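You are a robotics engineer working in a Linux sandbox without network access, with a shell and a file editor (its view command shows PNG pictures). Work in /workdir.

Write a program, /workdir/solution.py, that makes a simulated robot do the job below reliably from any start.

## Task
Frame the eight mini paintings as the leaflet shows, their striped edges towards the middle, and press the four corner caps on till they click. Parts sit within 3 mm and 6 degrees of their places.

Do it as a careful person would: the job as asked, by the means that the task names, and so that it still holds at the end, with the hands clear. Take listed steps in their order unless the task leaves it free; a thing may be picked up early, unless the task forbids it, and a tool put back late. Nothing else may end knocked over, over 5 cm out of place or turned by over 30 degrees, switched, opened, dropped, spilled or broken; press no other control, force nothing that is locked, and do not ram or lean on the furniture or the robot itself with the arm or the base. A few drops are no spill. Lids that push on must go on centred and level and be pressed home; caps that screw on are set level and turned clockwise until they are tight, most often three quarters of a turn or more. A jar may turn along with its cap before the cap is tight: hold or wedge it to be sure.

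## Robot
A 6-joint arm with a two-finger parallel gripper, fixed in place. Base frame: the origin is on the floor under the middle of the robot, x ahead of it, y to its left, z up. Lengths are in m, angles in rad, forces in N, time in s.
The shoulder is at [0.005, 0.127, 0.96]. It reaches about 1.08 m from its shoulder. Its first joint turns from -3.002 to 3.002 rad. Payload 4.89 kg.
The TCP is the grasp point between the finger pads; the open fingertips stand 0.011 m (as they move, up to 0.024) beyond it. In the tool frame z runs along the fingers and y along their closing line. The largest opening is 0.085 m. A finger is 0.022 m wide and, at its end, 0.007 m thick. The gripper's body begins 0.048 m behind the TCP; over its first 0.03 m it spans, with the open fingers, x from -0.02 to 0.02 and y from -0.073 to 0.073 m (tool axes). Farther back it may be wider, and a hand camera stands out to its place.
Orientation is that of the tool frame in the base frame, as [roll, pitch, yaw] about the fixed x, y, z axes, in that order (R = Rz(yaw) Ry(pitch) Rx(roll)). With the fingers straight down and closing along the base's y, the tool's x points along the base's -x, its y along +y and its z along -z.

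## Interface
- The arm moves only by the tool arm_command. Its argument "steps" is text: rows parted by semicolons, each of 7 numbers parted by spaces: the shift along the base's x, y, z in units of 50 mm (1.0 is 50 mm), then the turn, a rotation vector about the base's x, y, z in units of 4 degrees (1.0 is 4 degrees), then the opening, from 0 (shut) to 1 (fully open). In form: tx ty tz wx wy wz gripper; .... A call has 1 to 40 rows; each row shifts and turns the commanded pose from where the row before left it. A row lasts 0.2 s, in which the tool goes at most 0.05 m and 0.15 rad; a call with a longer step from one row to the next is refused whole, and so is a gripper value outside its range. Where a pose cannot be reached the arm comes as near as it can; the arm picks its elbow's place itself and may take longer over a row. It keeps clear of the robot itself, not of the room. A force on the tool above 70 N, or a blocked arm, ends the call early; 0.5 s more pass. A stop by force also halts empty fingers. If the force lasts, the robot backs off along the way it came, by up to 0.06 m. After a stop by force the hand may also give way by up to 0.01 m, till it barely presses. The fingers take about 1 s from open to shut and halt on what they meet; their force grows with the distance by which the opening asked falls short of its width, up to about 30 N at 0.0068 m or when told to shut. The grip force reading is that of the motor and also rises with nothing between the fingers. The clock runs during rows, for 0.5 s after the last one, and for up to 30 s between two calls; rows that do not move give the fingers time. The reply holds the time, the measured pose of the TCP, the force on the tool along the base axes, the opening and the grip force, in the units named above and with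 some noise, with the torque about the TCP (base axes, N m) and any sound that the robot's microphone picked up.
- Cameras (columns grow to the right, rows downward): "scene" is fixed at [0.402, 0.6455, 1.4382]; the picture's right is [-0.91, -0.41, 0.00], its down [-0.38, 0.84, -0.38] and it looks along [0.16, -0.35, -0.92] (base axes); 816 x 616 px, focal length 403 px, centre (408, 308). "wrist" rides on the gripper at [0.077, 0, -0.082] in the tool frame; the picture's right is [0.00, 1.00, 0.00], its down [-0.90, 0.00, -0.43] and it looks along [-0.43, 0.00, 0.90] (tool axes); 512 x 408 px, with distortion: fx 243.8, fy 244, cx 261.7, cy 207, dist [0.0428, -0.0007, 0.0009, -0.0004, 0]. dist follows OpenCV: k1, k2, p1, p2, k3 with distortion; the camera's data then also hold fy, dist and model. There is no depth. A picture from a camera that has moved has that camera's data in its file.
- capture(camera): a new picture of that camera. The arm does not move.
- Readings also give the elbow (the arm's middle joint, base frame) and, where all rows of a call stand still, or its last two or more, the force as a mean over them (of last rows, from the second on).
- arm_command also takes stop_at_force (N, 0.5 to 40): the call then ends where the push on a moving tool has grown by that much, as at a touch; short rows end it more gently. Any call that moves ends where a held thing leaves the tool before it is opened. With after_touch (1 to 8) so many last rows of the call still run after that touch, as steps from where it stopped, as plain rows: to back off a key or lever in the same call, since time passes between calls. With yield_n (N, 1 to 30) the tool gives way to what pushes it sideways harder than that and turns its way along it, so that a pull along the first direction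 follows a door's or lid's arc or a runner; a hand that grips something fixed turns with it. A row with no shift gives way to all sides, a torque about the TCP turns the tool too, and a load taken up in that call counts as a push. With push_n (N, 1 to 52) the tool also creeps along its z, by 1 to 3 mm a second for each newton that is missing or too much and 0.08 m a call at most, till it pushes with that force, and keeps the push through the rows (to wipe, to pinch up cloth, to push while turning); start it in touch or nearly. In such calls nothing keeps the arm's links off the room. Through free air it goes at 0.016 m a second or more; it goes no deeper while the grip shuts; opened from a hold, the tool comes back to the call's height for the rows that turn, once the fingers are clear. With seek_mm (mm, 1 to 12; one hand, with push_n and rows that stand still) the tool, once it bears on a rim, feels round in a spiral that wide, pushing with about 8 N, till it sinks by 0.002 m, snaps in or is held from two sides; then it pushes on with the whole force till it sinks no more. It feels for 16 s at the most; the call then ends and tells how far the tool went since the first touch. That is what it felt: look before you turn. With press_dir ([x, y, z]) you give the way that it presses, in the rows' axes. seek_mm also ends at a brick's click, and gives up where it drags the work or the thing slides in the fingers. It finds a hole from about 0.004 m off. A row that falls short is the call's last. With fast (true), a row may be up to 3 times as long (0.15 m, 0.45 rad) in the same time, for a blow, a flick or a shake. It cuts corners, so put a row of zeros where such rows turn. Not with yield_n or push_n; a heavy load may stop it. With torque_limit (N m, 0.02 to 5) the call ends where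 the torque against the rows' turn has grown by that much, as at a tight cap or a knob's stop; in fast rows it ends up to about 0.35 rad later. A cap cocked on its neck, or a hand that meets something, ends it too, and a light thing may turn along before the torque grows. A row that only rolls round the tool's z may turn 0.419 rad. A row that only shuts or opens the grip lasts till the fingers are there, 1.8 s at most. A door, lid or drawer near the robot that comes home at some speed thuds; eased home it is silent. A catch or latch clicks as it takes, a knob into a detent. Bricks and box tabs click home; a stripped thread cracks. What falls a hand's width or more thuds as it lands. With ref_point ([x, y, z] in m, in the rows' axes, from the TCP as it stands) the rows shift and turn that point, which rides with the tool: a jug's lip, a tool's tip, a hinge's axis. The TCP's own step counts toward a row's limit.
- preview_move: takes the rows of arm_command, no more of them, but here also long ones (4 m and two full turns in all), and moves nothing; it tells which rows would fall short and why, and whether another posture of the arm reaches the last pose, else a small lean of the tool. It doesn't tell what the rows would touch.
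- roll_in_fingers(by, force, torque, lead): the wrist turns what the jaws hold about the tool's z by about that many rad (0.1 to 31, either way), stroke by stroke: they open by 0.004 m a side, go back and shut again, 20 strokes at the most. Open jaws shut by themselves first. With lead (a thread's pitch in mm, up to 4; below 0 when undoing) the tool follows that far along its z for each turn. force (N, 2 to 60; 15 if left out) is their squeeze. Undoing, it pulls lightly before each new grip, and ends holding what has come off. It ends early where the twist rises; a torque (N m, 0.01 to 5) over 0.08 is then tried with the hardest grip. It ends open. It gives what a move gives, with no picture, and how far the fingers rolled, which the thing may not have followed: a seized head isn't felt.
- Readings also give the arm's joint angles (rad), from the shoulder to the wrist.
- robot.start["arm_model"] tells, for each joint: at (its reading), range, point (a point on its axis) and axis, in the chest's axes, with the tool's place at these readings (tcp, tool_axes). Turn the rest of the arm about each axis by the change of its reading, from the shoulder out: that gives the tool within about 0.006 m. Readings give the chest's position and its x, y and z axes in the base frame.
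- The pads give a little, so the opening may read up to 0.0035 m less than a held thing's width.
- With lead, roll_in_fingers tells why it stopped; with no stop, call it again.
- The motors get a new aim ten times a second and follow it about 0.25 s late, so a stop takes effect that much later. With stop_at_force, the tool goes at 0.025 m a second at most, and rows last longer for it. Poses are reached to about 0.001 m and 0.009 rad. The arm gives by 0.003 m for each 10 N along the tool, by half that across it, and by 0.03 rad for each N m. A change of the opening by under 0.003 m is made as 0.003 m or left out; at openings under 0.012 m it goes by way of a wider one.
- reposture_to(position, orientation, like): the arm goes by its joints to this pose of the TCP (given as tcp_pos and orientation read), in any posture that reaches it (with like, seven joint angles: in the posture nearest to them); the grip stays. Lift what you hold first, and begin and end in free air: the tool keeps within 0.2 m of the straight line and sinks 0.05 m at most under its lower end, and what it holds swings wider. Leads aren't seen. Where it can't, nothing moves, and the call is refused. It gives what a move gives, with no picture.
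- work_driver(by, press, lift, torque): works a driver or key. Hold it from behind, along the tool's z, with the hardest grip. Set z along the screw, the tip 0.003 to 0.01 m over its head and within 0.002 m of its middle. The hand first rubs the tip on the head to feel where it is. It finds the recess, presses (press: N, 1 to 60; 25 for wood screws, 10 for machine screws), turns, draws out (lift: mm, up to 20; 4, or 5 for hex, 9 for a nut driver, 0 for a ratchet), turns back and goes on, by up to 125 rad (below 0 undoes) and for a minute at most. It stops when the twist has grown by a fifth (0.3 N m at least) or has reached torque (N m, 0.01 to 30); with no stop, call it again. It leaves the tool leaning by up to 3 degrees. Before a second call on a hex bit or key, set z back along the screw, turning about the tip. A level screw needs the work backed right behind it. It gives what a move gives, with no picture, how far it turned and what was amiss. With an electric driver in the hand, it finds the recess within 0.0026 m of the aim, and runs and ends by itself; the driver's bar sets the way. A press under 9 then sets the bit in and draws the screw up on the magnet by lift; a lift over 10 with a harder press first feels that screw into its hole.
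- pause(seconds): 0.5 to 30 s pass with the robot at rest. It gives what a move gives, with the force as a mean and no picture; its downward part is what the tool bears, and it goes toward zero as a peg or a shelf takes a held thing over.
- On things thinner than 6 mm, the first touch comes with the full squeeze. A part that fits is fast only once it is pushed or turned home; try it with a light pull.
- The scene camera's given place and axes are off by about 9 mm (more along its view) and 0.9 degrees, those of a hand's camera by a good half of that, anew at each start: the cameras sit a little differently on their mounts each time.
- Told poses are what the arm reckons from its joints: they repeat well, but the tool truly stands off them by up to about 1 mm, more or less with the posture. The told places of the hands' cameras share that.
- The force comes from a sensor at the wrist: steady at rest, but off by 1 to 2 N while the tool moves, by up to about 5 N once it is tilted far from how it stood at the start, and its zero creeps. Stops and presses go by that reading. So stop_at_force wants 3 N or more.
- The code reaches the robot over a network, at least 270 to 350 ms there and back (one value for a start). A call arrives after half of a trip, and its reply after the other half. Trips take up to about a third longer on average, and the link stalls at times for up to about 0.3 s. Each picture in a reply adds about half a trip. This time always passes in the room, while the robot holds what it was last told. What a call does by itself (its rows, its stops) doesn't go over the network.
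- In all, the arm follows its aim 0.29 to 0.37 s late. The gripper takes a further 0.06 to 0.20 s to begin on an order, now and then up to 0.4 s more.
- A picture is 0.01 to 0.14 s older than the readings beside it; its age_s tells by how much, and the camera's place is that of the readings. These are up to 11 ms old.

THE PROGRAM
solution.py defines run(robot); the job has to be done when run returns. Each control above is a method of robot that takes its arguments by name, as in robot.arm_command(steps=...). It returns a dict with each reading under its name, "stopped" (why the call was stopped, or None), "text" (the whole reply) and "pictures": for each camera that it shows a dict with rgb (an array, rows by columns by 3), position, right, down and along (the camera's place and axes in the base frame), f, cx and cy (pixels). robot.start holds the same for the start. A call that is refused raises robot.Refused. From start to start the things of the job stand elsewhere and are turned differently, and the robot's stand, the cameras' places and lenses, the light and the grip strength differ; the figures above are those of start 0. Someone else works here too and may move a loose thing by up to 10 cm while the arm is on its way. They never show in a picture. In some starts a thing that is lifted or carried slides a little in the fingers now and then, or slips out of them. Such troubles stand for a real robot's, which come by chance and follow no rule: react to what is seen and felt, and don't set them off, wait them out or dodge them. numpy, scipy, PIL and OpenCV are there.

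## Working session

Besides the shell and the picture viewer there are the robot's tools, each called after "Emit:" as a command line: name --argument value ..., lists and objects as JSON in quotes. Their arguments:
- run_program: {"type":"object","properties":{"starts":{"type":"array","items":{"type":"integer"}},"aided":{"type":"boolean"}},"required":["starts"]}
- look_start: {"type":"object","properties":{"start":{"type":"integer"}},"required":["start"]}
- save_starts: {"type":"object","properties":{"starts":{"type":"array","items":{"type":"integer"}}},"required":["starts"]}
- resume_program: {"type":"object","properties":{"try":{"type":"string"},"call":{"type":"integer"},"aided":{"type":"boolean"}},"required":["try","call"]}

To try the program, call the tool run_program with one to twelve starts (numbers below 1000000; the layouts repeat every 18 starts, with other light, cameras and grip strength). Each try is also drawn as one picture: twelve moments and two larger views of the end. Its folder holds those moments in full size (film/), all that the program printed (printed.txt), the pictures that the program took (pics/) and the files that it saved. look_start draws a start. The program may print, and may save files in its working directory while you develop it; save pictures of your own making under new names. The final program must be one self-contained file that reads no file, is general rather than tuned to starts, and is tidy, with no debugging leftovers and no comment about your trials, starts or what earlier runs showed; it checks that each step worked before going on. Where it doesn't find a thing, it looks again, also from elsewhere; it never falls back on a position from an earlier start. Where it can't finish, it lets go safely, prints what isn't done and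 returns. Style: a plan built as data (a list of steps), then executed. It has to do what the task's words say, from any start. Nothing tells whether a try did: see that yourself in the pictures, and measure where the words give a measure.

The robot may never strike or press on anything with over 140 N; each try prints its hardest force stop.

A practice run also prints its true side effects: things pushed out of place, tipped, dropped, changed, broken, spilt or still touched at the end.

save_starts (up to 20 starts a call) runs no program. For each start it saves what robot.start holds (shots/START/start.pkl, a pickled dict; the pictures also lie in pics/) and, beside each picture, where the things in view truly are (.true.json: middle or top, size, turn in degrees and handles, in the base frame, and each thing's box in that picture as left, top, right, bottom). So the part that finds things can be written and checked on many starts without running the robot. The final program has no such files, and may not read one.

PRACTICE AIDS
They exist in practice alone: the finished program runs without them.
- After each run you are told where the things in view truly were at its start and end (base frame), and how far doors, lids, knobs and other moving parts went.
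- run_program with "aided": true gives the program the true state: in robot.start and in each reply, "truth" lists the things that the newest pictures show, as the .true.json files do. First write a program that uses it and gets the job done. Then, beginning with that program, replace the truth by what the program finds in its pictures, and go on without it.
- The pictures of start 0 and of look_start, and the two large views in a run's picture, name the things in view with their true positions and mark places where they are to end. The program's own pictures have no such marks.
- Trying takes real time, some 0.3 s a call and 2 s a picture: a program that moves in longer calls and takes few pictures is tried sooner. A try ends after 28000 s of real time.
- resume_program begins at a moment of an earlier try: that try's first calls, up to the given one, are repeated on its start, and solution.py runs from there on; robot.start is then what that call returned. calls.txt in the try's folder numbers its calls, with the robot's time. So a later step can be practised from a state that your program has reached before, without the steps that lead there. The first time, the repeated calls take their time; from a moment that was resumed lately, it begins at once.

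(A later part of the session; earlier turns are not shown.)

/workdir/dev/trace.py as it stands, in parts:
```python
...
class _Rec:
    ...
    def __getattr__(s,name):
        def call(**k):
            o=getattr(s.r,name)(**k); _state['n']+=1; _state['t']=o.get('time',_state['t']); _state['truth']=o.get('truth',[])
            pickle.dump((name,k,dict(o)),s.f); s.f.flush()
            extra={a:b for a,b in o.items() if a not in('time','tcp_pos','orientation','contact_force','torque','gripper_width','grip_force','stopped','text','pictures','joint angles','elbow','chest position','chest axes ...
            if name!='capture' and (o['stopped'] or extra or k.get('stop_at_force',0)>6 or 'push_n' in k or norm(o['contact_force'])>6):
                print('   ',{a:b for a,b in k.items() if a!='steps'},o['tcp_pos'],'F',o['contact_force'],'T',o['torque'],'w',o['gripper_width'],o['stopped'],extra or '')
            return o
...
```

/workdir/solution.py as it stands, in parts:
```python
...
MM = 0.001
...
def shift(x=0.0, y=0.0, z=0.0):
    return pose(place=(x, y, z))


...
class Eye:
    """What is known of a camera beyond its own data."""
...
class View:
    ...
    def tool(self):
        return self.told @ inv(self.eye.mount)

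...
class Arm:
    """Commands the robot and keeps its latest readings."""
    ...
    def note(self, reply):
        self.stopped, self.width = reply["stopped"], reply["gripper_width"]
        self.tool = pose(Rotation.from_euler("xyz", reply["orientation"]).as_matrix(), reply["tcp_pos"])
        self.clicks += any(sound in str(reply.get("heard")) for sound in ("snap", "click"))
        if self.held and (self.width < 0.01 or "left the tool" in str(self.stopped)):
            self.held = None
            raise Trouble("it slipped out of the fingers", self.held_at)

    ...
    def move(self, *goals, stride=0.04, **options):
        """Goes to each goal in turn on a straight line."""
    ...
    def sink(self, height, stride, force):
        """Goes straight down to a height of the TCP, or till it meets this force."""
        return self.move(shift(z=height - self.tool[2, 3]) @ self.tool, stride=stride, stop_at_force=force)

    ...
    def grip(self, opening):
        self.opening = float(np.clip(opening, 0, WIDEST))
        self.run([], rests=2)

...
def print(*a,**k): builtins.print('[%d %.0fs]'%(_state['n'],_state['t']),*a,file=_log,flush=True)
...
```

Emit:
run_program --starts '[36,37,38,39,41,42]' --aided true

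```text
start 36: the program ran to its end; ended at 717 s after 353 calls; force stops 0; side effects: none; picture: runs/011_start36/film.png
truly, at the start (base frame, m): backing board middle [0.531, 0.354, 0.772], turned -91.0 degrees; mini painting middle [0.629, 0.083, 0.757], turned -23.0 degrees; mini painting middle [0.564, 0.688, 0.757], turned 89.0 degrees; mini painting middle [0.479, 0.577, 0.757], turned 134.0 degrees; mini painting middle [0.567, -0.005, 0.757], turned 4.0 degrees; mini painting middle [0.49, 0.066, 0.757], turned 177.0 degrees; mini painting middle [0.756, 0.718, 0.757], turned 146.0 degrees; mini painting middle [0.408, 0.111, 0.756], turned 116.0 degrees; mini painting middle [0.654, 0.773, 0.754], turned 4.0 degrees; long frame rail middle [0.668, 0.351, 0.759], turned -91.0 degrees; short frame rail middle [0.701, 0.626, 0.759], turned 168.0 degrees; long frame rail middle [0.72, 0.349, 0.759], turned -91.0 degrees; short frame rail middle [0.704, 0.055, 0.759], turned -91.0 degrees; corner cap middle [0.647, 0.562, 0.756], turned -51.0 degrees; corner cap middle [0.551, 0.61, 0.756], turned 141.0 degrees; corner cap middle [0.63, -0.052, 0.756], turned 137.0 degrees
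truly, at the end (base frame, m): backing board middle [0.531, 0.354, 0.772], turned -91.0 degrees; mini painting middle [0.567, 0.453, 0.775], turned -92.0 degrees; mini painting middle [0.565, 0.386, 0.775], turned -91.0 degrees; mini painting middle [0.592, 0.095, 0.774], turned 9.0 degrees; mini painting middle [0.567, -0.005, 0.757], turned 4.0 degrees; mini painting middle [0.49, 0.066, 0.757], turned 177.0 degrees; mini painting middle [0.756, 0.718, 0.757], turned 146.0 degrees; mini painting middle [0.408, 0.111, 0.755], turned 116.0 degrees; mini painting middle [0.654, 0.773, 0.754], turned 4.0 degrees; long frame rail middle [0.668, 0.351, 0.759], turned -91.0 degrees; short frame rail middle [0.701, 0.626, 0.759], turned 168.0 degrees; long frame rail middle [0.72, 0.349, 0.759], turned -91.0 degrees; short frame rail middle [0.704, 0.055, 0.759], turned -91.0 degrees; corner cap middle [0.647, 0.562, 0.756], turned -51.0 degrees; corner cap middle [0.551, 0.61, 0.756], turned 141.0 degrees; corner cap middle [0.63, -0.052, 0.756], turned 137.0 degrees

start 37: the program ran to its end; ended at 1092 s after 569 calls; force stops 0; side effects: none; picture: runs/011_start37/film.png
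truly, at the start (base frame, m): backing board middle [0.63, 0.165, 0.772], turned -90.0 degrees; mini painting middle [0.563, -0.067, 0.757], turned -76.0 degrees; mini painting middle [0.648, 0.566, 0.757], turned 145.0 degrees; mini painting middle [0.514, 0.38, 0.756], turned 42.0 degrees; mini painting middle [0.669, -0.248, 0.756], turned -66.0 degrees; mini painting middle [0.638, -0.066, 0.757], turned -178.0 degrees; mini painting middle [0.545, 0.532, 0.757], turned -105.0 degrees; mini painting middle [0.515, -0.217, 0.756], turned 31.0 degrees; mini painting middle [0.606, 0.421, 0.757], turned 67.0 degrees; long frame rail middle [0.767, 0.165, 0.759], turned -90.0 degrees; short frame rail middle [0.81, 0.46, 0.759], turned -90.0 degrees; long frame rail middle [0.819, 0.165, 0.759], turned -90.0 degrees; short frame rail middle [0.87, -0.238, 0.753], turned -123.0 degrees; corner cap middle [0.692, 0.449, 0.756], turned 123.0 degrees; corner cap middle [0.757, 0.418, 0.756], turned -90.0 degrees; corner cap middle [0.786, -0.026, 0.756], turned 49.0 degrees
truly, at the end (base frame, m): backing board middle [0.63, 0.165, 0.772], turned -90.0 degrees; mini painting middle [0.664, 0.265, 0.775], turned -90.0 degrees; mini painting middle [0.664, 0.198, 0.775], turned -90.0 degrees; mini painting middle [0.664, 0.133, 0.775], turned -90.0 degrees; mini painting middle [0.664, 0.066, 0.775], turned -90.0 degrees; mini painting middle [0.598, 0.264, 0.775], turned -90.0 degrees; mini painting middle [0.598, 0.198, 0.775], turned -90.0 degrees; mini painting middle [0.598, 0.133, 0.775], turned -90.0 degrees; mini painting middle [0.597, 0.067, 0.775], turned -90.0 degrees; long frame rail middle [0.715, 0.165, 0.777], turned -90.0 degrees; short frame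 rail middle [0.631, 0.316, 0.777], turned 180.0 degrees; long frame rail middle [0.547, 0.166, 0.777], turned -90.0 degrees; short frame rail middle [0.631, 0.016, 0.777], turned 180.0 degrees; corner cap middle [0.547, 0.315, 0.795], turned 108.0 degrees; corner cap middle [0.715, 0.315, 0.795], turned -90.0 degrees; corner cap middle [0.714, 0.015, 0.795], turned 48.0 degrees

start 38: the program ran to its end; ended at 1488 s after 773 calls; force stops 0; side effects: none; picture: runs/011_start38/film.png
truly, at the start (base frame, m): backing board middle [0.521, 0.198, 0.772], turned 91.0 degrees; mini painting middle [0.414, -0.036, 0.754], turned 118.0 degrees; mini painting middle [0.682, 0.382, 0.757], turned 168.0 degrees; mini painting middle [0.508, 0.406, 0.757], turned -114.0 degrees; mini painting middle [0.527, -0.236, 0.757], turned -81.0 degrees; mini painting middle [0.511, -0.112, 0.757], turned -167.0 degrees; mini painting middle [0.438, 0.525, 0.757], turned -149.0 degrees; mini painting middle [0.436, -0.214, 0.757], turned 1.0 degrees; mini painting middle [0.6, 0.475, 0.757], turned -31.0 degrees; long frame rail middle [0.674, 0.172, 0.759], turned -90.0 degrees; short frame rail middle [0.712, 0.549, 0.759], turned 8.0 degrees; long frame rail middle [0.726, 0.172, 0.759], turned -90.0 degrees; short frame rail middle [0.66, -0.25, 0.758], turned -56.0 degrees; corner cap middle [0.535, 0.477, 0.756], turned -66.0 degrees; corner cap middle [0.537, 0.567, 0.756], turned -42.0 degrees; corner cap middle [0.787, -0.093, 0.747], turned 74.0 degrees
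truly, at the end (base frame, m): backing board middle [0.522, 0.198, 0.772], turned 91.0 degrees; mini painting middle [0.554, 0.297, 0.775], turned -89.0 degrees; mini painting middle [0.555, 0.23, 0.775], turned -89.0 degrees; mini painting middle [0.555, 0.165, 0.775], turned -90.0 degrees; mini painting middle [0.556, 0.099, 0.775], turned -89.0 degrees; mini painting middle [0.487, 0.296, 0.775], turned -89.0 degrees; mini painting middle [0.488, 0.23, 0.775], turned -89.0 degrees; mini painting middle [0.489, 0.165, 0.775], turned -89.0 degrees; mini painting middle [0.489, 0.099, 0.775], turned -89.0 degrees; long frame rail middle [0.606, 0.199, 0.777], turned -89.0 degrees; short frame rail middle [0.52, 0.348, 0.777], turned 1.0 degrees; long frame rail middle [0.437, 0.196, 0.777], turned -89.0 degrees; short frame rail middle [0.523, 0.048, 0.777], turned 1.0 degrees; corner cap middle [0.604, 0.349, 0.795], turned -81.0 degrees; corner cap middle [0.436, 0.347, 0.795], turned 107.0 degrees; corner cap middle [0.44, 0.047, 0.795], turned 150.0 degrees

start 39: the program ran to its end; ended at 1904 s after 1005 calls; force stops 0; side effects: none; picture: runs/011_start39/film.png
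truly, at the start (base frame, m): backing board middle [0.53, 0.315, 0.772], turned -90.0 degrees; mini painting middle [0.631, 0.098, 0.757], turned 165.0 degrees; mini painting middle [0.635, 0.622, 0.757], turned 92.0 degrees; mini painting middle [0.443, 0.541, 0.757], turned -64.0 degrees; mini painting middle [0.611, -0.102, 0.755], turned -5.0 degrees; mini painting middle [0.445, 0.04, 0.757], turned -152.0 degrees; mini painting middle [0.425, 0.664, 0.757], turned -55.0 degrees; mini painting middle [0.481, -0.071, 0.757], turned -104.0 degrees; mini painting middle [0.511, 0.721, 0.757], turned -160.0 degrees; long frame rail middle [0.667, 0.315, 0.759], turned -90.0 degrees; short frame rail middle [0.705, 0.637, 0.759], turned 83.0 degrees; long frame rail middle [0.719, 0.315, 0.759], turned -90.0 degrees; short frame rail middle [0.761, -0.047, 0.757], turned -64.0 degrees; corner cap middle [0.651, 0.724, 0.756], turned 118.0 degrees; corner cap middle [0.59, 0.718, 0.756], turned 131.0 degrees; corner cap middle [0.548, 0.0, 0.756], turned -101.0 degrees
truly, at the end (base frame, m): backing board middle [0.536, 0.298, 0.772], turned -87.0 degrees; mini painting middle [0.565, 0.398, 0.775], turned -87.0 degrees; mini painting middle [0.568, 0.333, 0.775], turned -87.0 degrees; mini painting middle [0.571, 0.267, 0.775], turned -87.0 degrees; mini painting middle [0.573, 0.201, 0.775], turned -87.0 degrees; mini painting middle [0.499, 0.396, 0.775], turned -87.0 degrees; mini painting middle [0.501, 0.33, 0.775], turned -87.0 degrees; mini painting middle [0.505, 0.264, 0.775], turned -87.0 degrees; mini painting middle [0.508, 0.198, 0.775], turned -89.0 degrees; long frame rail middle [0.62, 0.302, 0.777], turned -87.0 degrees; short frame rail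 middle [0.529, 0.448, 0.777], turned 3.0 degrees; long frame rail middle [0.452, 0.294, 0.777], turned -87.0 degrees; short frame rail middle [0.544, 0.148, 0.777], turned 3.0 degrees; corner cap middle [0.627, 0.713, 0.756], turned 155.0 degrees; corner cap middle [0.613, 0.452, 0.795], turned 118.0 degrees; framing board middle [0.585, 0.315, 0.744], turned -90.0 degrees

start 41: the program ran to its end; ended at 1415 s after 728 calls; force stops 0; side effects: none; picture: runs/011_start41/film.png
truly, at the start (base frame, m): backing board middle [0.48, 0.165, 0.772], turned -90.0 degrees; mini painting middle [0.443, -0.254, 0.755], turned -44.0 degrees; mini painting middle [0.579, 0.471, 0.757], turned 177.0 degrees; mini painting middle [0.38, 0.414, 0.757], turned 26.0 degrees; mini painting middle [0.393, -0.07, 0.757], turned -105.0 degrees; mini painting middle [0.532, -0.211, 0.757], turned 78.0 degrees; mini painting middle [0.594, 0.539, 0.757], turned -85.0 degrees; mini painting middle [0.379, -0.163, 0.757], turned -180.0 degrees; mini painting middle [0.48, 0.425, 0.757], turned -144.0 degrees; long frame rail middle [0.617, 0.165, 0.759], turned -90.0 degrees; short frame rail middle [0.66, 0.46, 0.759], turned -90.0 degrees; long frame rail middle [0.671, 0.144, 0.759], turned -90.0 degrees; short frame rail middle [0.677, -0.17, 0.759], turned 75.0 degrees; corner cap middle [0.538, 0.605, 0.747], turned 87.0 degrees; corner cap middle [0.356, 0.522, 0.747], turned -17.0 degrees; corner cap middle [0.608, -0.242, 0.756], turned 129.0 degrees
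truly, at the end (base frame, m): backing board middle [0.481, 0.165, 0.772], turned -90.0 degrees; mini painting middle [0.514, 0.265, 0.775], turned -90.0 degrees; mini painting middle [0.514, 0.198, 0.775], turned -90.0 degrees; mini painting middle [0.514, 0.133, 0.775], turned -90.0 degrees; mini painting middle [0.514, 0.066, 0.775], turned -90.0 degrees; mini painting middle [0.448, 0.265, 0.775], turned -90.0 degrees; mini painting middle [0.448, 0.198, 0.775], turned -90.0 degrees; mini painting middle [0.447, 0.132, 0.775], turned -90.0 degrees; mini painting middle [0.448, 0.066, 0.775], turned -90.0 degrees; long frame rail middle [0.565, 0.165, 0.777], turned -90.0 degrees; short frame rail middle [0.481, 0.316, 0.777], turned 180.0 degrees; long frame rail middle [0.397, 0.165, 0.777], turned -90.0 degrees; short frame rail middle [0.481, 0.015, 0.777], turned 180.0 degrees; corner cap middle [0.565, 0.315, 0.795], turned 165.0 degrees; corner cap middle [0.397, 0.315, 0.795], turned 8.0 degrees; corner cap middle [0.397, 0.015, 0.795], turned 145.0 degrees

start 42: the program ran to its end; ended at 1537 s after 780 calls; force stops 0; side effects: none; picture: runs/011_start42/film.png
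truly, at the start (base frame, m): backing board middle [0.464, 0.348, 0.772], turned -80.0 degrees; mini painting middle [0.421, 0.131, 0.757], turned 0.0 degrees; mini painting middle [0.513, 0.692, 0.757], turned 104.0 degrees; mini painting middle [0.429, 0.66, 0.757], turned 23.0 degrees; mini painting middle [0.469, -0.046, 0.754], turned 20.0 degrees; mini painting middle [0.662, 0.09, 0.757], turned -70.0 degrees; mini painting middle [0.591, 0.64, 0.757], turned 22.0 degrees; mini painting middle [0.512, 0.084, 0.757], turned -117.0 degrees; mini painting middle [0.427, 0.757, 0.757], turned 122.0 degrees; long frame rail middle [0.616, 0.378, 0.759], turned -90.0 degrees; short frame rail middle [0.656, 0.673, 0.759], turned -90.0 degrees; long frame rail middle [0.668, 0.378, 0.759], turned -90.0 degrees; short frame rail middle [0.634, -0.025, 0.759], turned 13.0 degrees; corner cap middle [0.744, 0.51, 0.748], turned -75.0 degrees; corner cap middle [0.552, 0.774, 0.756], turned 29.0 degrees; corner cap middle [0.475, 0.012, 0.756], turned -162.0 degrees
truly, at the end (base frame, m): backing board middle [0.613, 0.138, 0.783], turned -83.0 degrees; mini painting middle [0.634, 0.241, 0.779], turned -83.0 degrees; mini painting middle [0.642, 0.176, 0.784], turned -83.0 degrees; mini painting middle [0.65, 0.11, 0.789], turned -83.0 degrees; mini painting middle [0.658, 0.045, 0.793], turned -83.0 degrees; mini painting middle [0.568, 0.233, 0.779], turned -83.0 degrees; mini painting middle [0.577, 0.168, 0.784], turned -83.0 degrees; mini painting middle [0.584, 0.102, 0.789], turned -83.0 degrees; mini painting middle [0.593, 0.037, 0.793], turned -83.0 degrees; long frame rail middle [0.696, 0.149, 0.788], turned -83.0 degrees; short frame rail middle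 [0.594, 0.287, 0.778], turned -173.0 degrees; long frame rail middle [0.529, 0.128, 0.788], turned -83.0 degrees; short frame rail middle [0.572, 0.139, 0.807], turned 20.0 degrees; corner cap middle [0.744, 0.509, 0.748], turned -75.0 degrees; corner cap middle [0.552, 0.774, 0.756], turned 29.0 degrees; framing board middle [0.534, 0.377, 0.744], turned -90.0 degrees
```

```bash
cd /workdir && cat > dev/sum.sh <<'E'
#!/bin/bash
for d in "$@"; do echo "## $d"; grep -E "Trying|Stopped:|framed|Error|Traceback|calibrate False|leaflet None" $d/log.txt | cut -c1-150; done
E
chmod +x dev/sum.sh; dev/sum.sh runs/011*; sed -n '/===== green/,$p' runs/011_start36/log.txt | cut -c1-200 | head -40
```

```text
## runs/011_start36
[116 274s] Trying the green painting again: it does not go into its seat.
[146 360s] Trying the green painting again: it slipped out of the fingers.
[351 710s] Stopped: no loose green painting was found. Not done: fit the green painting; fit the yellow painting; fit the purple painting; fit the pin
## runs/011_start37
[51 98s] Trying the blue painting again: it is no longer where it was.
[210 410s] Trying the red painting again: it slipped out of the fingers.
[567 1088s] The paintings are framed and all four caps have clicked.
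## runs/011_start38
[193 380s] Trying the red painting again: it slipped out of the fingers.
[251 480s] Trying the orange painting again: it slipped out of the fingers.
[337 637s] Trying the near rail again: it is no longer where it was.
[573 1075s] Trying the near left cap again: it slipped out of the fingers.
[608 1144s] Trying the near left cap again: the fingers did not close squarely on it.
[688 1312s] Trying the near right cap again: the fingers did not close squarely on it.
[700 1343s] Trying the near right cap again: the fingers did not close squarely on it.
[713 1374s] Trying the near right cap again: it slipped out of the fingers.
[771 1484s] The paintings are framed and all four caps have clicked.
## runs/011_start39
[18 36s] calibrate False (0.5085 0.2926 0.7490 yaw -0.1 tilt 0.0) [-3.21 -1.43 -0.91] mm [-0.08  0.3  -0.45] deg 0.9993616055971857
[442 814s] Trying the left rail again: it slipped out of the fingers.
[510 951s] Trying the right rail again: the backing board is no longer to be seen.
[630 1184s] Trying the far right cap again: the fingers met something above it.
[686 1272s] Trying the far right cap again: it cannot be made out in the fingers.
[706 1316s] Trying the far right cap again: it cannot be made out in the fingers.
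[795 1471s] Trying the far right cap again: it does not go into its seat.
[831 1546s] Trying the far right cap again: it does not go into its seat.
[867 1618s] Trying the far right cap again: it does not go into its seat.
[903 1687s] Trying the far right cap again: it cannot be made out in the fingers.
[940 1762s] Trying the far right cap again: it does not go into its seat.
[966 1816s] Trying the far right cap again: it cannot be made out in the fingers.
[997 1882s] Trying the far right cap again: it cannot be made out in the fingers.
[1003 1898s] Stopped: the far right cap could not be fitted. Not done: fit the far right cap; press the far right cap till it clicks; fit the near lef
## runs/011_start41
[218 434s] Trying the orange painting again: it slipped out of the fingers.
[278 549s] Trying the near rail again: it is no longer where it was.
[389 763s] Trying the right rail again: it does not go into its seat.
[434 849s] Trying the right rail again: it does not go into its seat.
[528 1038s] Trying the far left cap again: it slipped out of the fingers.
[650 1269s] Trying the near left cap again: it does not go into its seat.
[726 1410s] The paintings are framed and all four caps have clicked.
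## runs/011_start42
[52 106s] Trying the blue painting again: the fingers met something above it.
[495 940s] Trying the right rail again: it does not go into its seat.
[541 1033s] Trying the right rail again: it does not go into its seat.
[583 1119s] Trying the right rail again: it does not go into its seat.
[622 1200s] Trying the right rail again: it does not go into its seat.
[653 1264s] Trying the right rail again: the backing board is no longer to be seen.
[724 1430s] Trying the right rail again: the backing board is no longer to be seen.
[742 1461s] Trying the right rail again: the backing board is no longer to be seen.
[760 1500s] Trying the right rail again: the backing board is no longer to be seen.
[778 1531s] Trying the right rail again: the backing board is no longer to be seen.
[778 1531s] Stopped: the right rail could not be fitted. Not done: fit the right rail; look for the caps; fit the far left cap; press the far left cap
[89 187s] ===== green painting
[89 187s]  examine green painting (0.4730 0.5710 0.7591 yaw 0.0 tilt 0.0)
[95 197s]   measure green painting (0.4796 0.5774 0.7567 yaw -135.4 tilt 0.0) share 0.83 TRUE-est [-0.55 -0.45  0.31] yaw -0.6 tilt 0
[95 197s]   move final True cost 0.0/1.8 lean 0 tcp [-0.   0.  20.1] roll -1/-159 tooltilt 0/0 goal (0.5636 0.3201 0.7751 yaw -1.2 tilt 0.0) cpu 0.2
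[100 207s]   picked; precheck 0.3 mm share 0.97 w 0.0507
[102 213s]   in hand [-0.42 -0.11  4.32] [ 0.    1.1  -0.02] share 0.87 prior 0.22 toolx [ 1.   -0.02] TRUE-est [-0.37  0.29 -4.39] yaw 0.3 tilt 0
[102 213s]   board [-0.5 -0.3  0. ] mm [ 0.    0.   -0.05] deg share 0.48 1
[104 221s]   board [-0.22  0.38  0.  ] mm [ 0.    0.   -0.05] deg share 0.67 1
[104 221s]   board [-0.22  0.38  0.  ] mm [ 0.    0.   -0.05] deg share 0.67 1
[104 221s]   board [-0.11 66.43  0.  ] mm [ 0.    0.   -0.07] deg share 0.37 1
[104 221s]   board [ -0.24 -65.73   0.  ] mm [ 0.    0.   -0.05] deg share 0.35 1
[106 231s]   in hand [-0.22  0.18  0.73] [-0.02  0.63 -0.01] share 0.76 prior 0.73 toolx [ 1.   -0.03] TRUE-est [ 0.34 -0.46  0.11] yaw -0.2 tilt 2
[106 231s]   board [-0.33 -0.79  0.  ] mm [0.   0.   0.05] deg share 0.44 1
[108 239s]   board [-0.12 -0.06  0.  ] mm [0.   0.   0.02] deg share 0.68 1
[108 239s]   board [-0.12 -0.06  0.  ] mm [0.   0.   0.01] deg share 0.68 1
[108 239s]   board [-0.1  66.05  0.  ] mm [0.   0.   0.01] deg share 0.38 1
[108 239s]   board [ -0.11 -66.11   0.  ] mm [0.   0.   0.01] deg share 0.36 1
[110 248s]   in hand [0.06 0.22 0.1 ] [-0.02  0.03 -0.01] share 0.78 prior 0.73 toolx [ 1.   -0.02] TRUE-est [0.14 0.03 0.02] yaw 0.2 tilt 2
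[110 248s]   board [ 0.   -0.69  0.  ] mm [ 0.    0.   -0.03] deg share 0.43 1
[112 256s]   board [-0.17 -0.31  0.  ] mm [ 0.    0.   -0.01] deg share 0.69 1
[112 256s]   board [-0.17 -0.31  0.  ] mm [ 0.    0.   -0.01] deg share 0.69 1
[112 256s]   board [-0.12 65.76  0.  ] mm [ 0.    0.   -0.02] deg share 0.38 1
[112 256s]   board [ -0.17 -66.37   0.  ] mm [ 0.    0.   -0.02] deg share 0.36 1
[114 266s]   in hand [ 0.13 -0.04 -0.33] [-0.03  0.17 -0.02] share 0.77 prior 0.75 toolx [ 1.   -0.02] TRUE-est [0.88 0.32 0.73] yaw 0.3 tilt 2
[114 266s]   board [-0.05 -0.32  0.  ] mm [0.   0.   0.04] deg share 0.43 1
[116 274s]   board [0.14 0.27 0.  ] mm [0.   0.   0.02] deg share 0.67 1
[116 274s]   board [0.14 0.27 0.  ] mm [0.   0.   0.02] deg share 0.67 1
[116 274s]   board [ 0.17 66.37  0.  ] mm [ 0.  0. -0.] deg share 0.38 1
[116 274s]   board [  0.15 -65.77   0.  ] mm [0. 0. 0.] deg share 0.35 1
[116 274s] Trying the green painting again: it does not go into its seat.
[119 284s]   let go at [-56.35 222.38   8.44]
[122 290s]  examine green painting (0.4796 0.5774 0.7567 yaw -135.4 tilt 0.0)
[128 296s]   measure green painting (0.4790 0.5773 0.7569 yaw -135.4 tilt 0.0) share 0.85 TRUE-est [-0.   -0.31  0.14] yaw -0.6 tilt 0
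[128 296s]   move final True cost 0.0/1.8 lean 0 tcp [ 0.   0.  20.1] roll -1/-159 tooltilt 0/0 goal (0.5633 0.3204 0.7751 yaw -1.2 tilt 0.0) cpu 0.2
[133 307s]   picked; precheck 0.3 mm share 0.96 w 0.0507
[135 312s]   in hand [-0.17  0.3  -0.56] [ 0.03  0.77 -0.05] share 0.84 prior 0.64 toolx [ 1.   -0.02] TRUE-est [-0.39 -0.48  0.74] yaw 0.2 tilt 0
[135 312s]   board [-0.02 -0.74  0.  ] mm [ 0.    0.   -0.02] deg share 0.48 1
[137 321s]   board [ 0.15 -0.19  0.  ] mm [ 0.    0.   -0.01] deg share 0.68 1
[137 321s]   board [ 0.15 -0.19  0.  ] mm [ 0.    0.   -0.01] deg share 0.68 1
[137 321s]   board [ 0.21 65.88  0.  ] mm [ 0.    0.   -0.01] deg share 0.39 1
```

```bash
cd /workdir && sed -n '/===== right rail/,$p' runs/011_start42/log.txt | cut -c1-180 | head -42; sed -n '/===== blue/,$p' runs/011_start42/log.txt | cut -c1-220 | head -12
```

```text
[456 861s] ===== right rail
[456 861s]  examine short rail (0.6380 -0.0270 0.7588 yaw 12.0 tilt 0.0)
[462 874s]   measure short rail (0.6343 -0.0247 0.7589 yaw 12.4 tilt 0.0) share 0.87 TRUE-est [-0.25 -0.29  0.11] yaw 0.6 tilt 0
[462 874s]   move final True cost 0.3/0.3 lean 0 tcp [ 0.    0.   22.02] roll -28/-2 tooltilt 0/0 goal (0.4911 0.2011 0.7768 yaw 10.3 tilt 0.0) cpu 0.1
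[467 888s]   picked; precheck 0.7 mm share 0.87 w 0.0200
[469 892s]   in hand [-0.13 -0.54 -0.46] [-0.03  0.28  0.2 ] share 0.87 prior 0.59 toolx [-0.98 -0.18] TRUE-est [-0.15  0.06  0.21] yaw -0.1 tilt 0
[469 892s]   board [ 0.88 -0.    0.  ] mm [ 0.    0.   -0.03] deg share 0.99 1
[471 896s]   settled after 2 [ 0.04  0.03 -0.33] mm [-0.13 -0.01 -0.1 ] deg
[472 898s]     {'stop_at_force': 12} [0.4917, 0.2014, 0.8084] F [-0.4, 0.1, 0.8] T [-0.01, -0.04, 0.0] w 0.02 stopped in row 9: the force on the tool changed by as much as was aske
[475 902s]   in hand [ 0.15  0.38 -0.13] [0.01 0.1  0.01] share 0.86 prior 0.62 toolx [-0.98 -0.18] TRUE-est [-0.66  0.11 -0.45] yaw 0.6 tilt 0
[475 902s]   board [-0.03  0.    0.  ] mm [0. 0. 0.] deg share 0.99 1
[478 908s]   settled after 3 [-0.01 -0.52  0.54] mm [-0.22  0.09  0.09] deg
[479 911s]     {'stop_at_force': 12} [0.492, 0.201, 0.8037] F [-1.0, 0.3, 3.4] T [-0.07, 0.1, -0.01] w 0.02 stopped in row 10: the force on the tool changed by as much as was asked
[482 915s]   in hand [0.18 0.01 0.09] [-0.02  2.9   0.08] share 0.84 prior 0.28 toolx [-0.98 -0.18] TRUE-est [-0.57  0.11 -0.18] yaw -0.3 tilt 3
[482 915s]   board [-0.13  0.    0.  ] mm [ 0.    0.   -0.16] deg share 0.99 1
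[487 924s]   settled after 5 [ 0.29 -0.1   0.1 ] mm [-0.14 -0.22 -0.11] deg
[488 927s]     {'stop_at_force': 12} [0.4903, 0.2011, 0.808] F [-1.1, -0.4, 1.3] T [0.05, -0.14, 0.01] w 0.02 stopped in row 8: the force on the tool changed by as much as was aske
[491 931s]   in hand [-0.06 -0.11 -0.12] [-0.02  0.25 -0.08] share 0.85 prior 0.79 toolx [-0.98 -0.18] TRUE-est [ 0.11 -0.05 -0.3 ] yaw -0.2 tilt 0
[491 931s]   board [-0.23  0.    0.  ] mm [0.   0.   0.03] deg share 0.98 1
[493 935s]   settled after 2 [-0.34 -0.17 -0.29] mm [-0.16 -0.09 -0.15] deg
[494 938s]     {'stop_at_force': 12} [0.4908, 0.2012, 0.8078] F [-0.6, 0.0, 1.5] T [0.0, -0.13, 0.01] w 0.02 stopped in row 9: the force on the tool changed by as much as was asked
[495 940s] Trying the right rail again: it does not go into its seat.
[498 950s]   let go at [ 101.53 -397.59   10.01]
[501 955s]  examine short rail (0.6343 -0.0247 0.7589 yaw 12.4 tilt 0.0)
[507 966s]   measure short rail (0.6350 -0.0242 0.7587 yaw 12.4 tilt 0.0) share 0.88 TRUE-est [0.01 0.22 0.3 ] yaw 0.6 tilt 0
[507 966s]   move final True cost 0.3/0.3 lean 0 tcp [ 0.    0.   22.02] roll -28/-2 tooltilt 0/0 goal (0.4912 0.2011 0.7768 yaw 10.1 tilt 0.0) cpu 0.1
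[512 980s]   picked; precheck 0.4 mm share 0.87 w 0.0200
[514 984s]   in hand [-0.13 -0.79 -0.51] [-0.04  0.3   0.23] share 0.86 prior 0.45 toolx [-0.99 -0.17] TRUE-est [0.57 0.02 0.2 ] yaw 0.2 tilt 0
[514 984s]   board [0.2 0.  0. ] mm [0.   0.   0.02] deg share 0.99 1
[518 991s]   settled after 4 [-0.06  0.03  0.12] mm [ 0.28  0.02 -0.12] deg
[519 994s]     {'stop_at_force': 12} [0.4919, 0.2016, 0.8083] F [-0.5, -0.1, 2.7] T [-0.03, 0.2, -0.03] w 0.02 stopped in row 8: the force on the tool changed by as much as was ask
[522 998s]   in hand [ 0.1   0.4  -0.26] [0.02 0.2  0.03] share 0.86 prior 0.61 toolx [-0.98 -0.18] TRUE-est [-0.28 -0.02  0.2 ] yaw 0.7 tilt 0
[522 998s]   board [-0.07  0.    0.  ] mm [ 0.    0.   -0.05] deg share 0.98 1
[523 1000s]   settled after 1 [-0.15 -0.06 -0.64] mm [ 0.3   0.22 -0.15] deg
[524 1003s]     {'stop_at_force': 12} [0.4917, 0.2013, 0.8083] F [-0.5, 0.0, 1.8] T [0.0, -0.18, 0.01] w 0.02 stopped in row 9: the force on the tool changed by as much as was aske
[527 1007s]   in hand [0.12 0.05 0.38] [-0.   -0.03 -0.02] share 0.87 prior 0.84 toolx [-0.98 -0.17] TRUE-est [-0.46  0.03 -0.16] yaw 0.3 tilt 1
[527 1007s]   board [0.05 0.   0.  ] mm [0.   0.   0.08] deg share 0.99 1
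[531 1014s]   settled after 4 [-0.3  -0.41  0.24] mm [-0.34  0.07 -0.08] deg
[532 1017s]     {'stop_at_force': 12} [0.4921, 0.2012, 0.8079] F [0.1, 0.1, 1.1] T [-0.05, 0.09, 0.01] w 0.02 stopped in row 8: the force on the tool changed by as much as was aske
[535 1021s]   in hand [-0.12 -0.03 -0.19] [-0.01  0.15  0.06] share 0.87 prior 0.86 toolx [-0.98 -0.18] TRUE-est [ 0.38  0.18 -0.48] yaw -0.3 tilt 0
[535 1021s]   board [0.06 0.   0.  ] mm [ 0.    0.   -0.09] deg share 0.98 1
[539 1028s]   settled after 4 [0.44 0.27 0.04] mm [ 0.35 -0.18 -0.23] deg
[42 86s] ===== blue painting
[42 86s]  examine blue painting (0.4220 0.1410 0.7588 yaw 0.0 tilt 0.0)
[48 96s]   measure blue painting (0.4207 0.1311 0.7564 yaw 90.1 tilt 0.0) share 0.84 TRUE-est [ 0.3  -0.08  0.55] yaw -0.1 tilt 0
[48 96s]   move final True cost 0.9/2.1 lean 0 tcp [ 0.   0.  20.1] roll -1/114 tooltilt 0/0 goal (0.4783 0.4518 0.7748 yaw 10.5 tilt 0.0) cpu 0.2
[52 106s]     {'stop_at_force': 6} [0.421, 0.1308, 0.7816] F [-1.0, 0.6, 2.6] T [-0.05, -0.07, -0.02] w 0.0671 stopped in row 12: the force on the tool changed by as much as was asked; the commanded pose now lies on the 
[52 106s] Trying the blue painting again: the fingers met something above it.
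[52 106s]  examine blue painting (0.4207 0.1311 0.7564 yaw 90.1 tilt 0.0)
[64 122s]   measure blue painting (0.4057 0.0648 0.7562 yaw 95.5 tilt 0.0) share 0.87 TRUE-est [-0.65  0.22  0.78] yaw 0.5 tilt 0
[64 122s]   move final True cost 0.2/1.5 lean 0 tcp [ 0.  -0.  20.1] roll -17/114 tooltilt 0/0 goal (0.4783 0.4518 0.7748 yaw 10.5 tilt 0.0) cpu 0.2
[69 133s]   picked; precheck 0.3 mm share 0.94 w 0.0507
[71 139s]   in hand [-0.3  -0.08  0.47] [-0.05 -0.21  0.07] share 0.91 prior 0.88 toolx [-0.19  0.98] TRUE-est [0.22 0.05 0.78] yaw 0.2 tilt 0
[71 139s]   board [-0.69  0.45  0.  ] mm [ 0.    0.   -0.37] deg share 0.80 1
```

View /workdir/runs/011_start42/film.png

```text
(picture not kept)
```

```bash
cd /workdir && sed -i "s/o\['gripper_width'\],o\['stopped'\],extra or ''/o['gripper_width'],str(o['stopped'])[:42],o.get('heard',''),o.get('mean force','')/" dev/trace.py; f(){ sed -E 's/: the force on the tool.*//' | cut -c1-170; }; awk -F'[[ ]' '$2>=628 && $2<=648' runs/011_start42/log.txt | f; echo; sed -n '/===== right rail/,/===== far left/p' runs/011_start41/log.txt | grep -E "stop_at|let go|move final" | f; echo;  sed -n '/===== right rail/,/===== far left/p' runs/011_start39/log.txt | grep -v settled | f | head -30
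```

```text
[628 1215s]  examine short rail (0.6343 -0.0215 0.7589 yaw 12.5 tilt 0.0)
[634 1225s]   measure short rail (0.6344 -0.0217 0.7588 yaw 13.0 tilt 0.0) share 0.88 TRUE-est [-0.38 -0.26  0.18] yaw -0.0 tilt 0
[634 1225s]   move final True cost 0.3/0.3 lean 0 tcp [ 0.   -0.   22.02] roll -29/-1 tooltilt 0/0 goal (0.4897 0.2008 0.7768 yaw 9.8 tilt 0.0) cpu 0.1
[639 1238s]   picked; precheck 0.4 mm share 0.91 w 0.0200
[641 1242s]   in hand [ 0.33 -0.46 -0.18] [-0.03  0.25  0.01] share 0.88 prior 0.49 toolx [-0.99 -0.17] TRUE-est [-0.3   0.16  0.28] yaw 0.1 tilt 0
[641 1242s]   board [-0.46  0.    0.  ] mm [ 0.    0.   -0.01] deg share 0.99 1
[643 1246s]   settled after 2 [ 0.23 -0.23 -0.18] mm [-0.12  0.08 -0.04] deg
[644 1248s]     {'stop_at_force': 12} [0.4897, 0.201, 0.809] F [-0.5, 0.3, 0.9] T [-0.01, -0.12, 0.02] w 0.02 stopped in row 9
[645 1251s]     {} [0.488, 0.2016, 0.8314] F [-1.9, 3.1, -6.7] T [0.08, 0.07, 0.3] w 0.02 None 
[646 1253s]     {} [0.4877, 0.2022, 0.8415] F [-2.6, 3.3, -6.9] T [0.03, 0.24, 0.35] w 0.02 None 
[647 1253s]   in hand [ 0.76 -0.06  2.4 ] [0.01 8.35 0.09] share 0.73 prior 0.21 toolx [-0.99 -0.17] TRUE-est [-0.04  0.35 -0.1 ] yaw 0.2 tilt 7
[647 1253s]   board [2.19 0.01 0.  ] mm [0.   0.   0.13] deg share 0.07 1
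[648 1257s]     {} [0.4852, 0.3467, 0.9342] F [-0.4, -3.5, -5.9] T [-0.41, 0.01, 0.21] w 0.0229 None 

[359 703s]   move final True cost 0.9/1.0 lean 0 tcp [ 0.    0.   22.02] roll 78/-16 tooltilt 0/0 goal (0.4803 0.0155 0.7770 yaw -180.0 tilt 0.0) cpu 0.1
[368 726s]     {'stop_at_force': 12} [0.48, 0.0155, 0.8095] F [0.4, 1.0, 2.1] T [-0.12, 0.1, -0.02] w 0.02 stopped in row 8
[375 738s]     {'stop_at_force': 12} [0.4799, 0.0156, 0.8095] F [0.6, 0.7, 1.1] T [-0.13, 0.03, -0.01] w 0.02 stopped in row 8
[380 747s]     {'stop_at_force': 12} [0.4797, 0.0157, 0.8095] F [0.4, 0.6, 1.3] T [-0.11, -0.06, 0.0] w 0.02 stopped in row 9
[388 761s]     {'stop_at_force': 12} [0.48, 0.0154, 0.8058] F [-0.2, 0.8, 3.0] T [-0.09, 0.06, 0.01] w 0.02 stopped in row 10
[405 790s]   move final True cost 0.6/0.8 lean 0 tcp [ 0.    0.   22.02] roll 57/-16 tooltilt 0/0 goal (0.4803 0.0155 0.7770 yaw 0.0 tilt 0.0) cpu 0.1
[414 812s]     {'stop_at_force': 12} [0.4799, 0.0154, 0.8087] F [0.1, 0.9, 1.2] T [-0.11, 0.12, 0.01] w 0.02 stopped in row 8
[423 827s]     {'stop_at_force': 12} [0.4798, 0.0155, 0.8085] F [-0.2, 0.8, 0.5] T [-0.13, 0.0, 0.04] w 0.02 stopped in row 8
[428 836s]     {'stop_at_force': 12} [0.4801, 0.0149, 0.8039] F [-0.3, 1.0, 1.3] T [-0.14, -0.13, 0.01] w 0.02 stopped in row 10
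[433 846s]     {'stop_at_force': 12} [0.4791, 0.0152, 0.8038] F [0.4, 0.0, 1.4] T [0.0, 0.07, 0.01] w 0.02 stopped in row 10
[437 858s]     {'stop_at_force': 4} [0.6329, -0.1272, 0.7835] F [0.5, 0.6, -0.2] T [-0.07, 0.05, 0.0] w 0.02 stopped in row 8
[437 858s]   let go at [ 153.13 -293.72   13.34]
[446 874s]   move final True cost 0.6/0.8 lean 0 tcp [-0.    0.   22.02] roll 57/-16 tooltilt 0/0 goal (0.4799 0.0155 0.7770 yaw -0.1 tilt 0.0) cpu 0.1
[458 902s]     {'stop_at_force': 12} [0.4804, 0.015, 0.8037] F [0.1, 1.0, 0.2] T [-0.12, -0.02, 0.04] w 0.02 stopped in row 11
[463 912s]     {'stop_at_force': 12} [0.4795, 0.0152, 0.8037] F [0.1, 0.8, 1.1] T [-0.09, -0.15, 0.03] w 0.02 stopped in row 10
[472 928s]     {'stop_at_force': 12} [0.4789, 0.0151, 0.798] F [-1.8, 1.4, 10.5] T [-0.13, -0.17, 0.02] w 0.02 None 
[472 928s]   let go at [   0.71 -150.36   30.23]

[474 884s] ===== right rail
[474 884s]  examine short rail (0.7640 -0.0480 0.7593 yaw -69.0 tilt 0.0)
[480 894s]   measure short rail (0.7611 -0.0480 0.7575 yaw -64.6 tilt 9.3) share 0.89 TRUE-est [-0.12  0.95 -0.5 ] yaw -0.4 tilt 10
[480 894s]   move final True cost 0.6/0.7 lean 0 tcp [ 0.    0.   22.02] roll 50/-15 tooltilt 9/0 goal (0.5227 -0.0182 0.7773 yaw -3.9 tilt 0.0) cpu 0.1
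[485 908s]   picked; precheck 0.4 mm share 0.80 w 0.0201
[487 912s]   in hand [ 0.44 -0.09 -0.72] [0.   0.63 0.01] share 0.87 prior 0.69 toolx [-1.    0.07] TRUE-est [-0.45 -0.15 -0.11] yaw -0.0 tilt 1
[487 912s]   board [-0.8  0.   0. ] mm [ 0.    0.   -0.06] deg share 0.98 1
[491 920s]     {'stop_at_force': 12} [0.5222, -0.0177, 0.8051] F [0.8, 0.0, 2.9] T [0.1, 0.31, -0.01] w 0.0201 stopped in row 10
[494 924s]   in hand [-0.07 -0.22 -1.55] [-0.01  2.4  -0.06] share 0.71 prior 0.37 toolx [-1.    0.07] TRUE-est [-0.72  0.68 -1.13] yaw 0.1 tilt 3
[494 924s]   board [0.14 0.   0.  ] mm [ 0.    0.   -0.03] deg share 0.98 1
[501 936s]     {'stop_at_force': 12} [0.5216, -0.0179, 0.8098] F [0.5, -0.3, 0.2] T [0.07, 0.02, 0.04] w 0.0201 stopped in row 6
[502 938s]     {} [0.5204, -0.017, 0.8322] F [-0.1, 2.4, -6.8] T [0.13, 0.16, 0.28] w 0.0201 None 
[503 940s]     {} [0.5208, -0.0177, 0.8419] F [-0.6, 2.8, -6.8] T [0.12, 0.18, 0.32] w 0.0201 None 
[504 940s]   in hand [ 0.76 -0.11  1.82] [-0.07  6.58 -0.54] share 0.86 prior 0.28 toolx [-1.    0.07] TRUE-est [-0.77  0.08 -1.71] yaw 0.0 tilt 7
[504 940s]   board [0.97 0.   0.  ] mm [0.   0.   0.23] deg share 0.08 1
[505 943s]     {} [0.5531, 0.1303, 0.9344] F [-0.2, -3.5, -5.1] T [-0.24, -0.07, -0.01] w 0.0224 None 
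[506 943s]   board [3.31 1.97 0.  ] mm [0.   0.   1.24] deg share 0.13 1
[507 947s]     {} [0.5643, 0.0475, 0.9831] F [0.2, -0.1, -6.8] T [-0.28, 0.09, 0.19] w 0.0231 None 
[508 947s]   board [2.86 8.48 0.  ] mm [0.   0.   0.94] deg share 0.15 1
[510 951s]   board [5.18 1.62 0.  ] mm [ 0.    0.   -0.39] deg share 0.07 1
[510 951s] Trying the right rail again: the backing board is no longer to be seen.
[511 954s]     {} [0.5619, 0.1705, 0.9398] F [0.7, -0.6, 0.0] T [0.07, 0.12, 0.02] w 0.0 stopped in row 3: the held thing left the tool; the commanded pose is now the mea
[514 959s]  examine short rail (0.5607 0.1700 0.9178 yaw -11.9 tilt 10.3)
[520 968s]   board [ 2.39 -3.36  0.  ] mm [0.   0.   0.81] deg share 0.11 3
[522 973s]   board [-3.03 -1.44  0.  ] mm [ 0.   0.  -1.2] deg share 0.10 1
[522 973s]   board [ -0.92 103.56   0.  ] mm [0.   0.   6.81] deg share 0.30 1
[522 973s]   board [ -8.35 165.67   0.  ] mm [0.   0.   6.81] deg share 0.76 1
[522 973s]   board [ 6.48 40.56  0.  ] mm [0.   0.   6.74] deg share 0.24 1
[522 973s]   measure short rail (0.5475 0.1559 0.7904 yaw -5.2 tilt 93.6) share 0.37 TRUE-est [-4.48  2.09 -7.41] yaw 1.2 tilt 3
[522 973s]   measure short rail (0.5683 0.1542 0.7945 yaw -4.8 tilt 16.3) share 0.27 TRUE-est [-25.29   3.79 -11.46] yaw 0.8 tilt 3
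```

```bash
cd /workdir && cat > dev/e6.py <<'E'

def run(robot):
    arm=Arm.__new__(Arm); arm.robot=robot; arm.eye=Eye(); arm.held=None; arm.clicks=0; arm.note(robot.pause(seconds=0.5)); arm.opening=0.0
    t0=arm.tool.copy(); log=open('log.txt','w')
    def show(tag):
        r=robot.pause(seconds=0.5); print(tag,((arm.tool-t0)[:3,3]*1000+[0,0,22]).round(1),r['contact_force'],r['torque'],file=log)
    show('hover')
    arm.sink(0.797,0.0015,4); show('touch')
    for dx,dy in ((0,-2),(2,0),(-4,0),(2,0),(0,2)):
        arm.move(shift(dx*MM,dy*MM)@arm.tool,stride=0.0005,push_n=4); show('wig %d %d'%(dx,dy))
    arm.sink(0.797,0.0015,8); show('sink')
    arm.grip(0.026); show('open')
    arm.move(shift(z=0.06)@arm.tool)
E
cat src/10*.py src/20*.py src/30*.py src/50*.py dev/e6.py > solution.py; sed -n '468,474p' runs/011_start42/calls.txt | cut -c1-150
```

```text
468 891.8 s arm_command
469 892.2 s capture
470 894.2 s arm_command
471 895.8 s arm_command
472 898.4 s arm_command
473 900.8 s arm_command
474 902.5 s arm_command
```

Emit:
resume_program --try "011_start42" --call 471

```text
start 42: the program ran to its end; ended at 928 s after 19 calls; force stops 0; side effects: none; picture: runs/012_start42/film.png
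truly, at the start (base frame, m): backing board middle [0.464, 0.348, 0.772], turned -80.0 degrees; mini painting middle [0.421, 0.131, 0.757], turned 0.0 degrees; mini painting middle [0.513, 0.692, 0.757], turned 104.0 degrees; mini painting middle [0.429, 0.66, 0.757], turned 23.0 degrees; mini painting middle [0.469, -0.046, 0.754], turned 20.0 degrees; mini painting middle [0.662, 0.09, 0.757], turned -70.0 degrees; mini painting middle [0.591, 0.64, 0.757], turned 22.0 degrees; mini painting middle [0.512, 0.084, 0.757], turned -117.0 degrees; mini painting middle [0.427, 0.757, 0.757], turned 122.0 degrees; long frame rail middle [0.616, 0.378, 0.759], turned -90.0 degrees; short frame rail middle [0.656, 0.673, 0.759], turned -90.0 degrees; long frame rail middle [0.668, 0.378, 0.759], turned -90.0 degrees; short frame rail middle [0.634, -0.025, 0.759], turned 13.0 degrees; corner cap middle [0.744, 0.51, 0.748], turned -75.0 degrees; corner cap middle [0.552, 0.774, 0.756], turned 29.0 degrees; corner cap middle [0.475, 0.012, 0.756], turned -162.0 degrees
truly, at the end (base frame, m): backing board middle [0.464, 0.348, 0.772], turned -79.0 degrees; mini painting middle [0.478, 0.452, 0.775], turned -80.0 degrees; mini painting middle [0.492, 0.387, 0.775], turned -79.0 degrees; mini painting middle [0.503, 0.322, 0.775], turned -80.0 degrees; mini painting middle [0.516, 0.258, 0.775], turned -79.0 degrees; mini painting middle [0.413, 0.439, 0.775], turned -80.0 degrees; mini painting middle [0.427, 0.375, 0.775], turned -79.0 degrees; mini painting middle [0.438, 0.309, 0.775], turned -80.0 degrees; mini painting middle [0.45, 0.245, 0.775], turned -80.0 degrees; long frame rail middle [0.547, 0.363, 0.777], turned -80.0 degrees; short frame rail middle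 [0.437, 0.496, 0.777], turned -169.0 degrees; long frame rail middle [0.382, 0.333, 0.777], turned -79.0 degrees; short frame rail middle [0.492, 0.201, 0.777], turned 11.0 degrees; corner cap middle [0.744, 0.509, 0.748], turned -75.0 degrees; corner cap middle [0.552, 0.774, 0.756], turned 29.0 degrees; corner cap middle [0.475, 0.012, 0.756], turned -162.0 degrees
```

```bash
cd /workdir && cat runs/012*/log.txt
```

```text
hover [ 0.  0. 22.] [-0.4, 0.0, 0.2] [0.0, -0.04, 0.01]
touch [ 0.2 -0.1 10. ] [-0.5, -0.2, 1.0] [0.0, 0.05, 0.01]
wig 0 -2 [-0.2 -0.9  8.1] [-0.8, 3.4, 1.3] [0.02, -0.03, -0.06]
wig 2 0 [ 0.7 -0.9  6.3] [-3.3, 3.3, 1.7] [0.04, 0.02, -0.02]
wig -4 0 [-0.2 -1.3  3.6] [1.7, 3.4, 1.9] [0.05, -0.15, -0.06]
wig 2 0 [-0.2 -1.4  1.5] [-1.7, 3.5, 1.6] [0.06, 0.05, -0.07]
wig 0 2 [ 0.5 -0.5 -0. ] [-2.5, -1.1, 5.7] [-0.06, 0.12, 0.02]
sink [ 0.5 -0.4 -0. ] [-0.9, -0.2, 5.1] [0.0, -0.35, 0.01]
open [ 0.3 -0.4 -0.2] [-0.4, -0.1, 0.6] [0.0, -0.05, 0.02]
```

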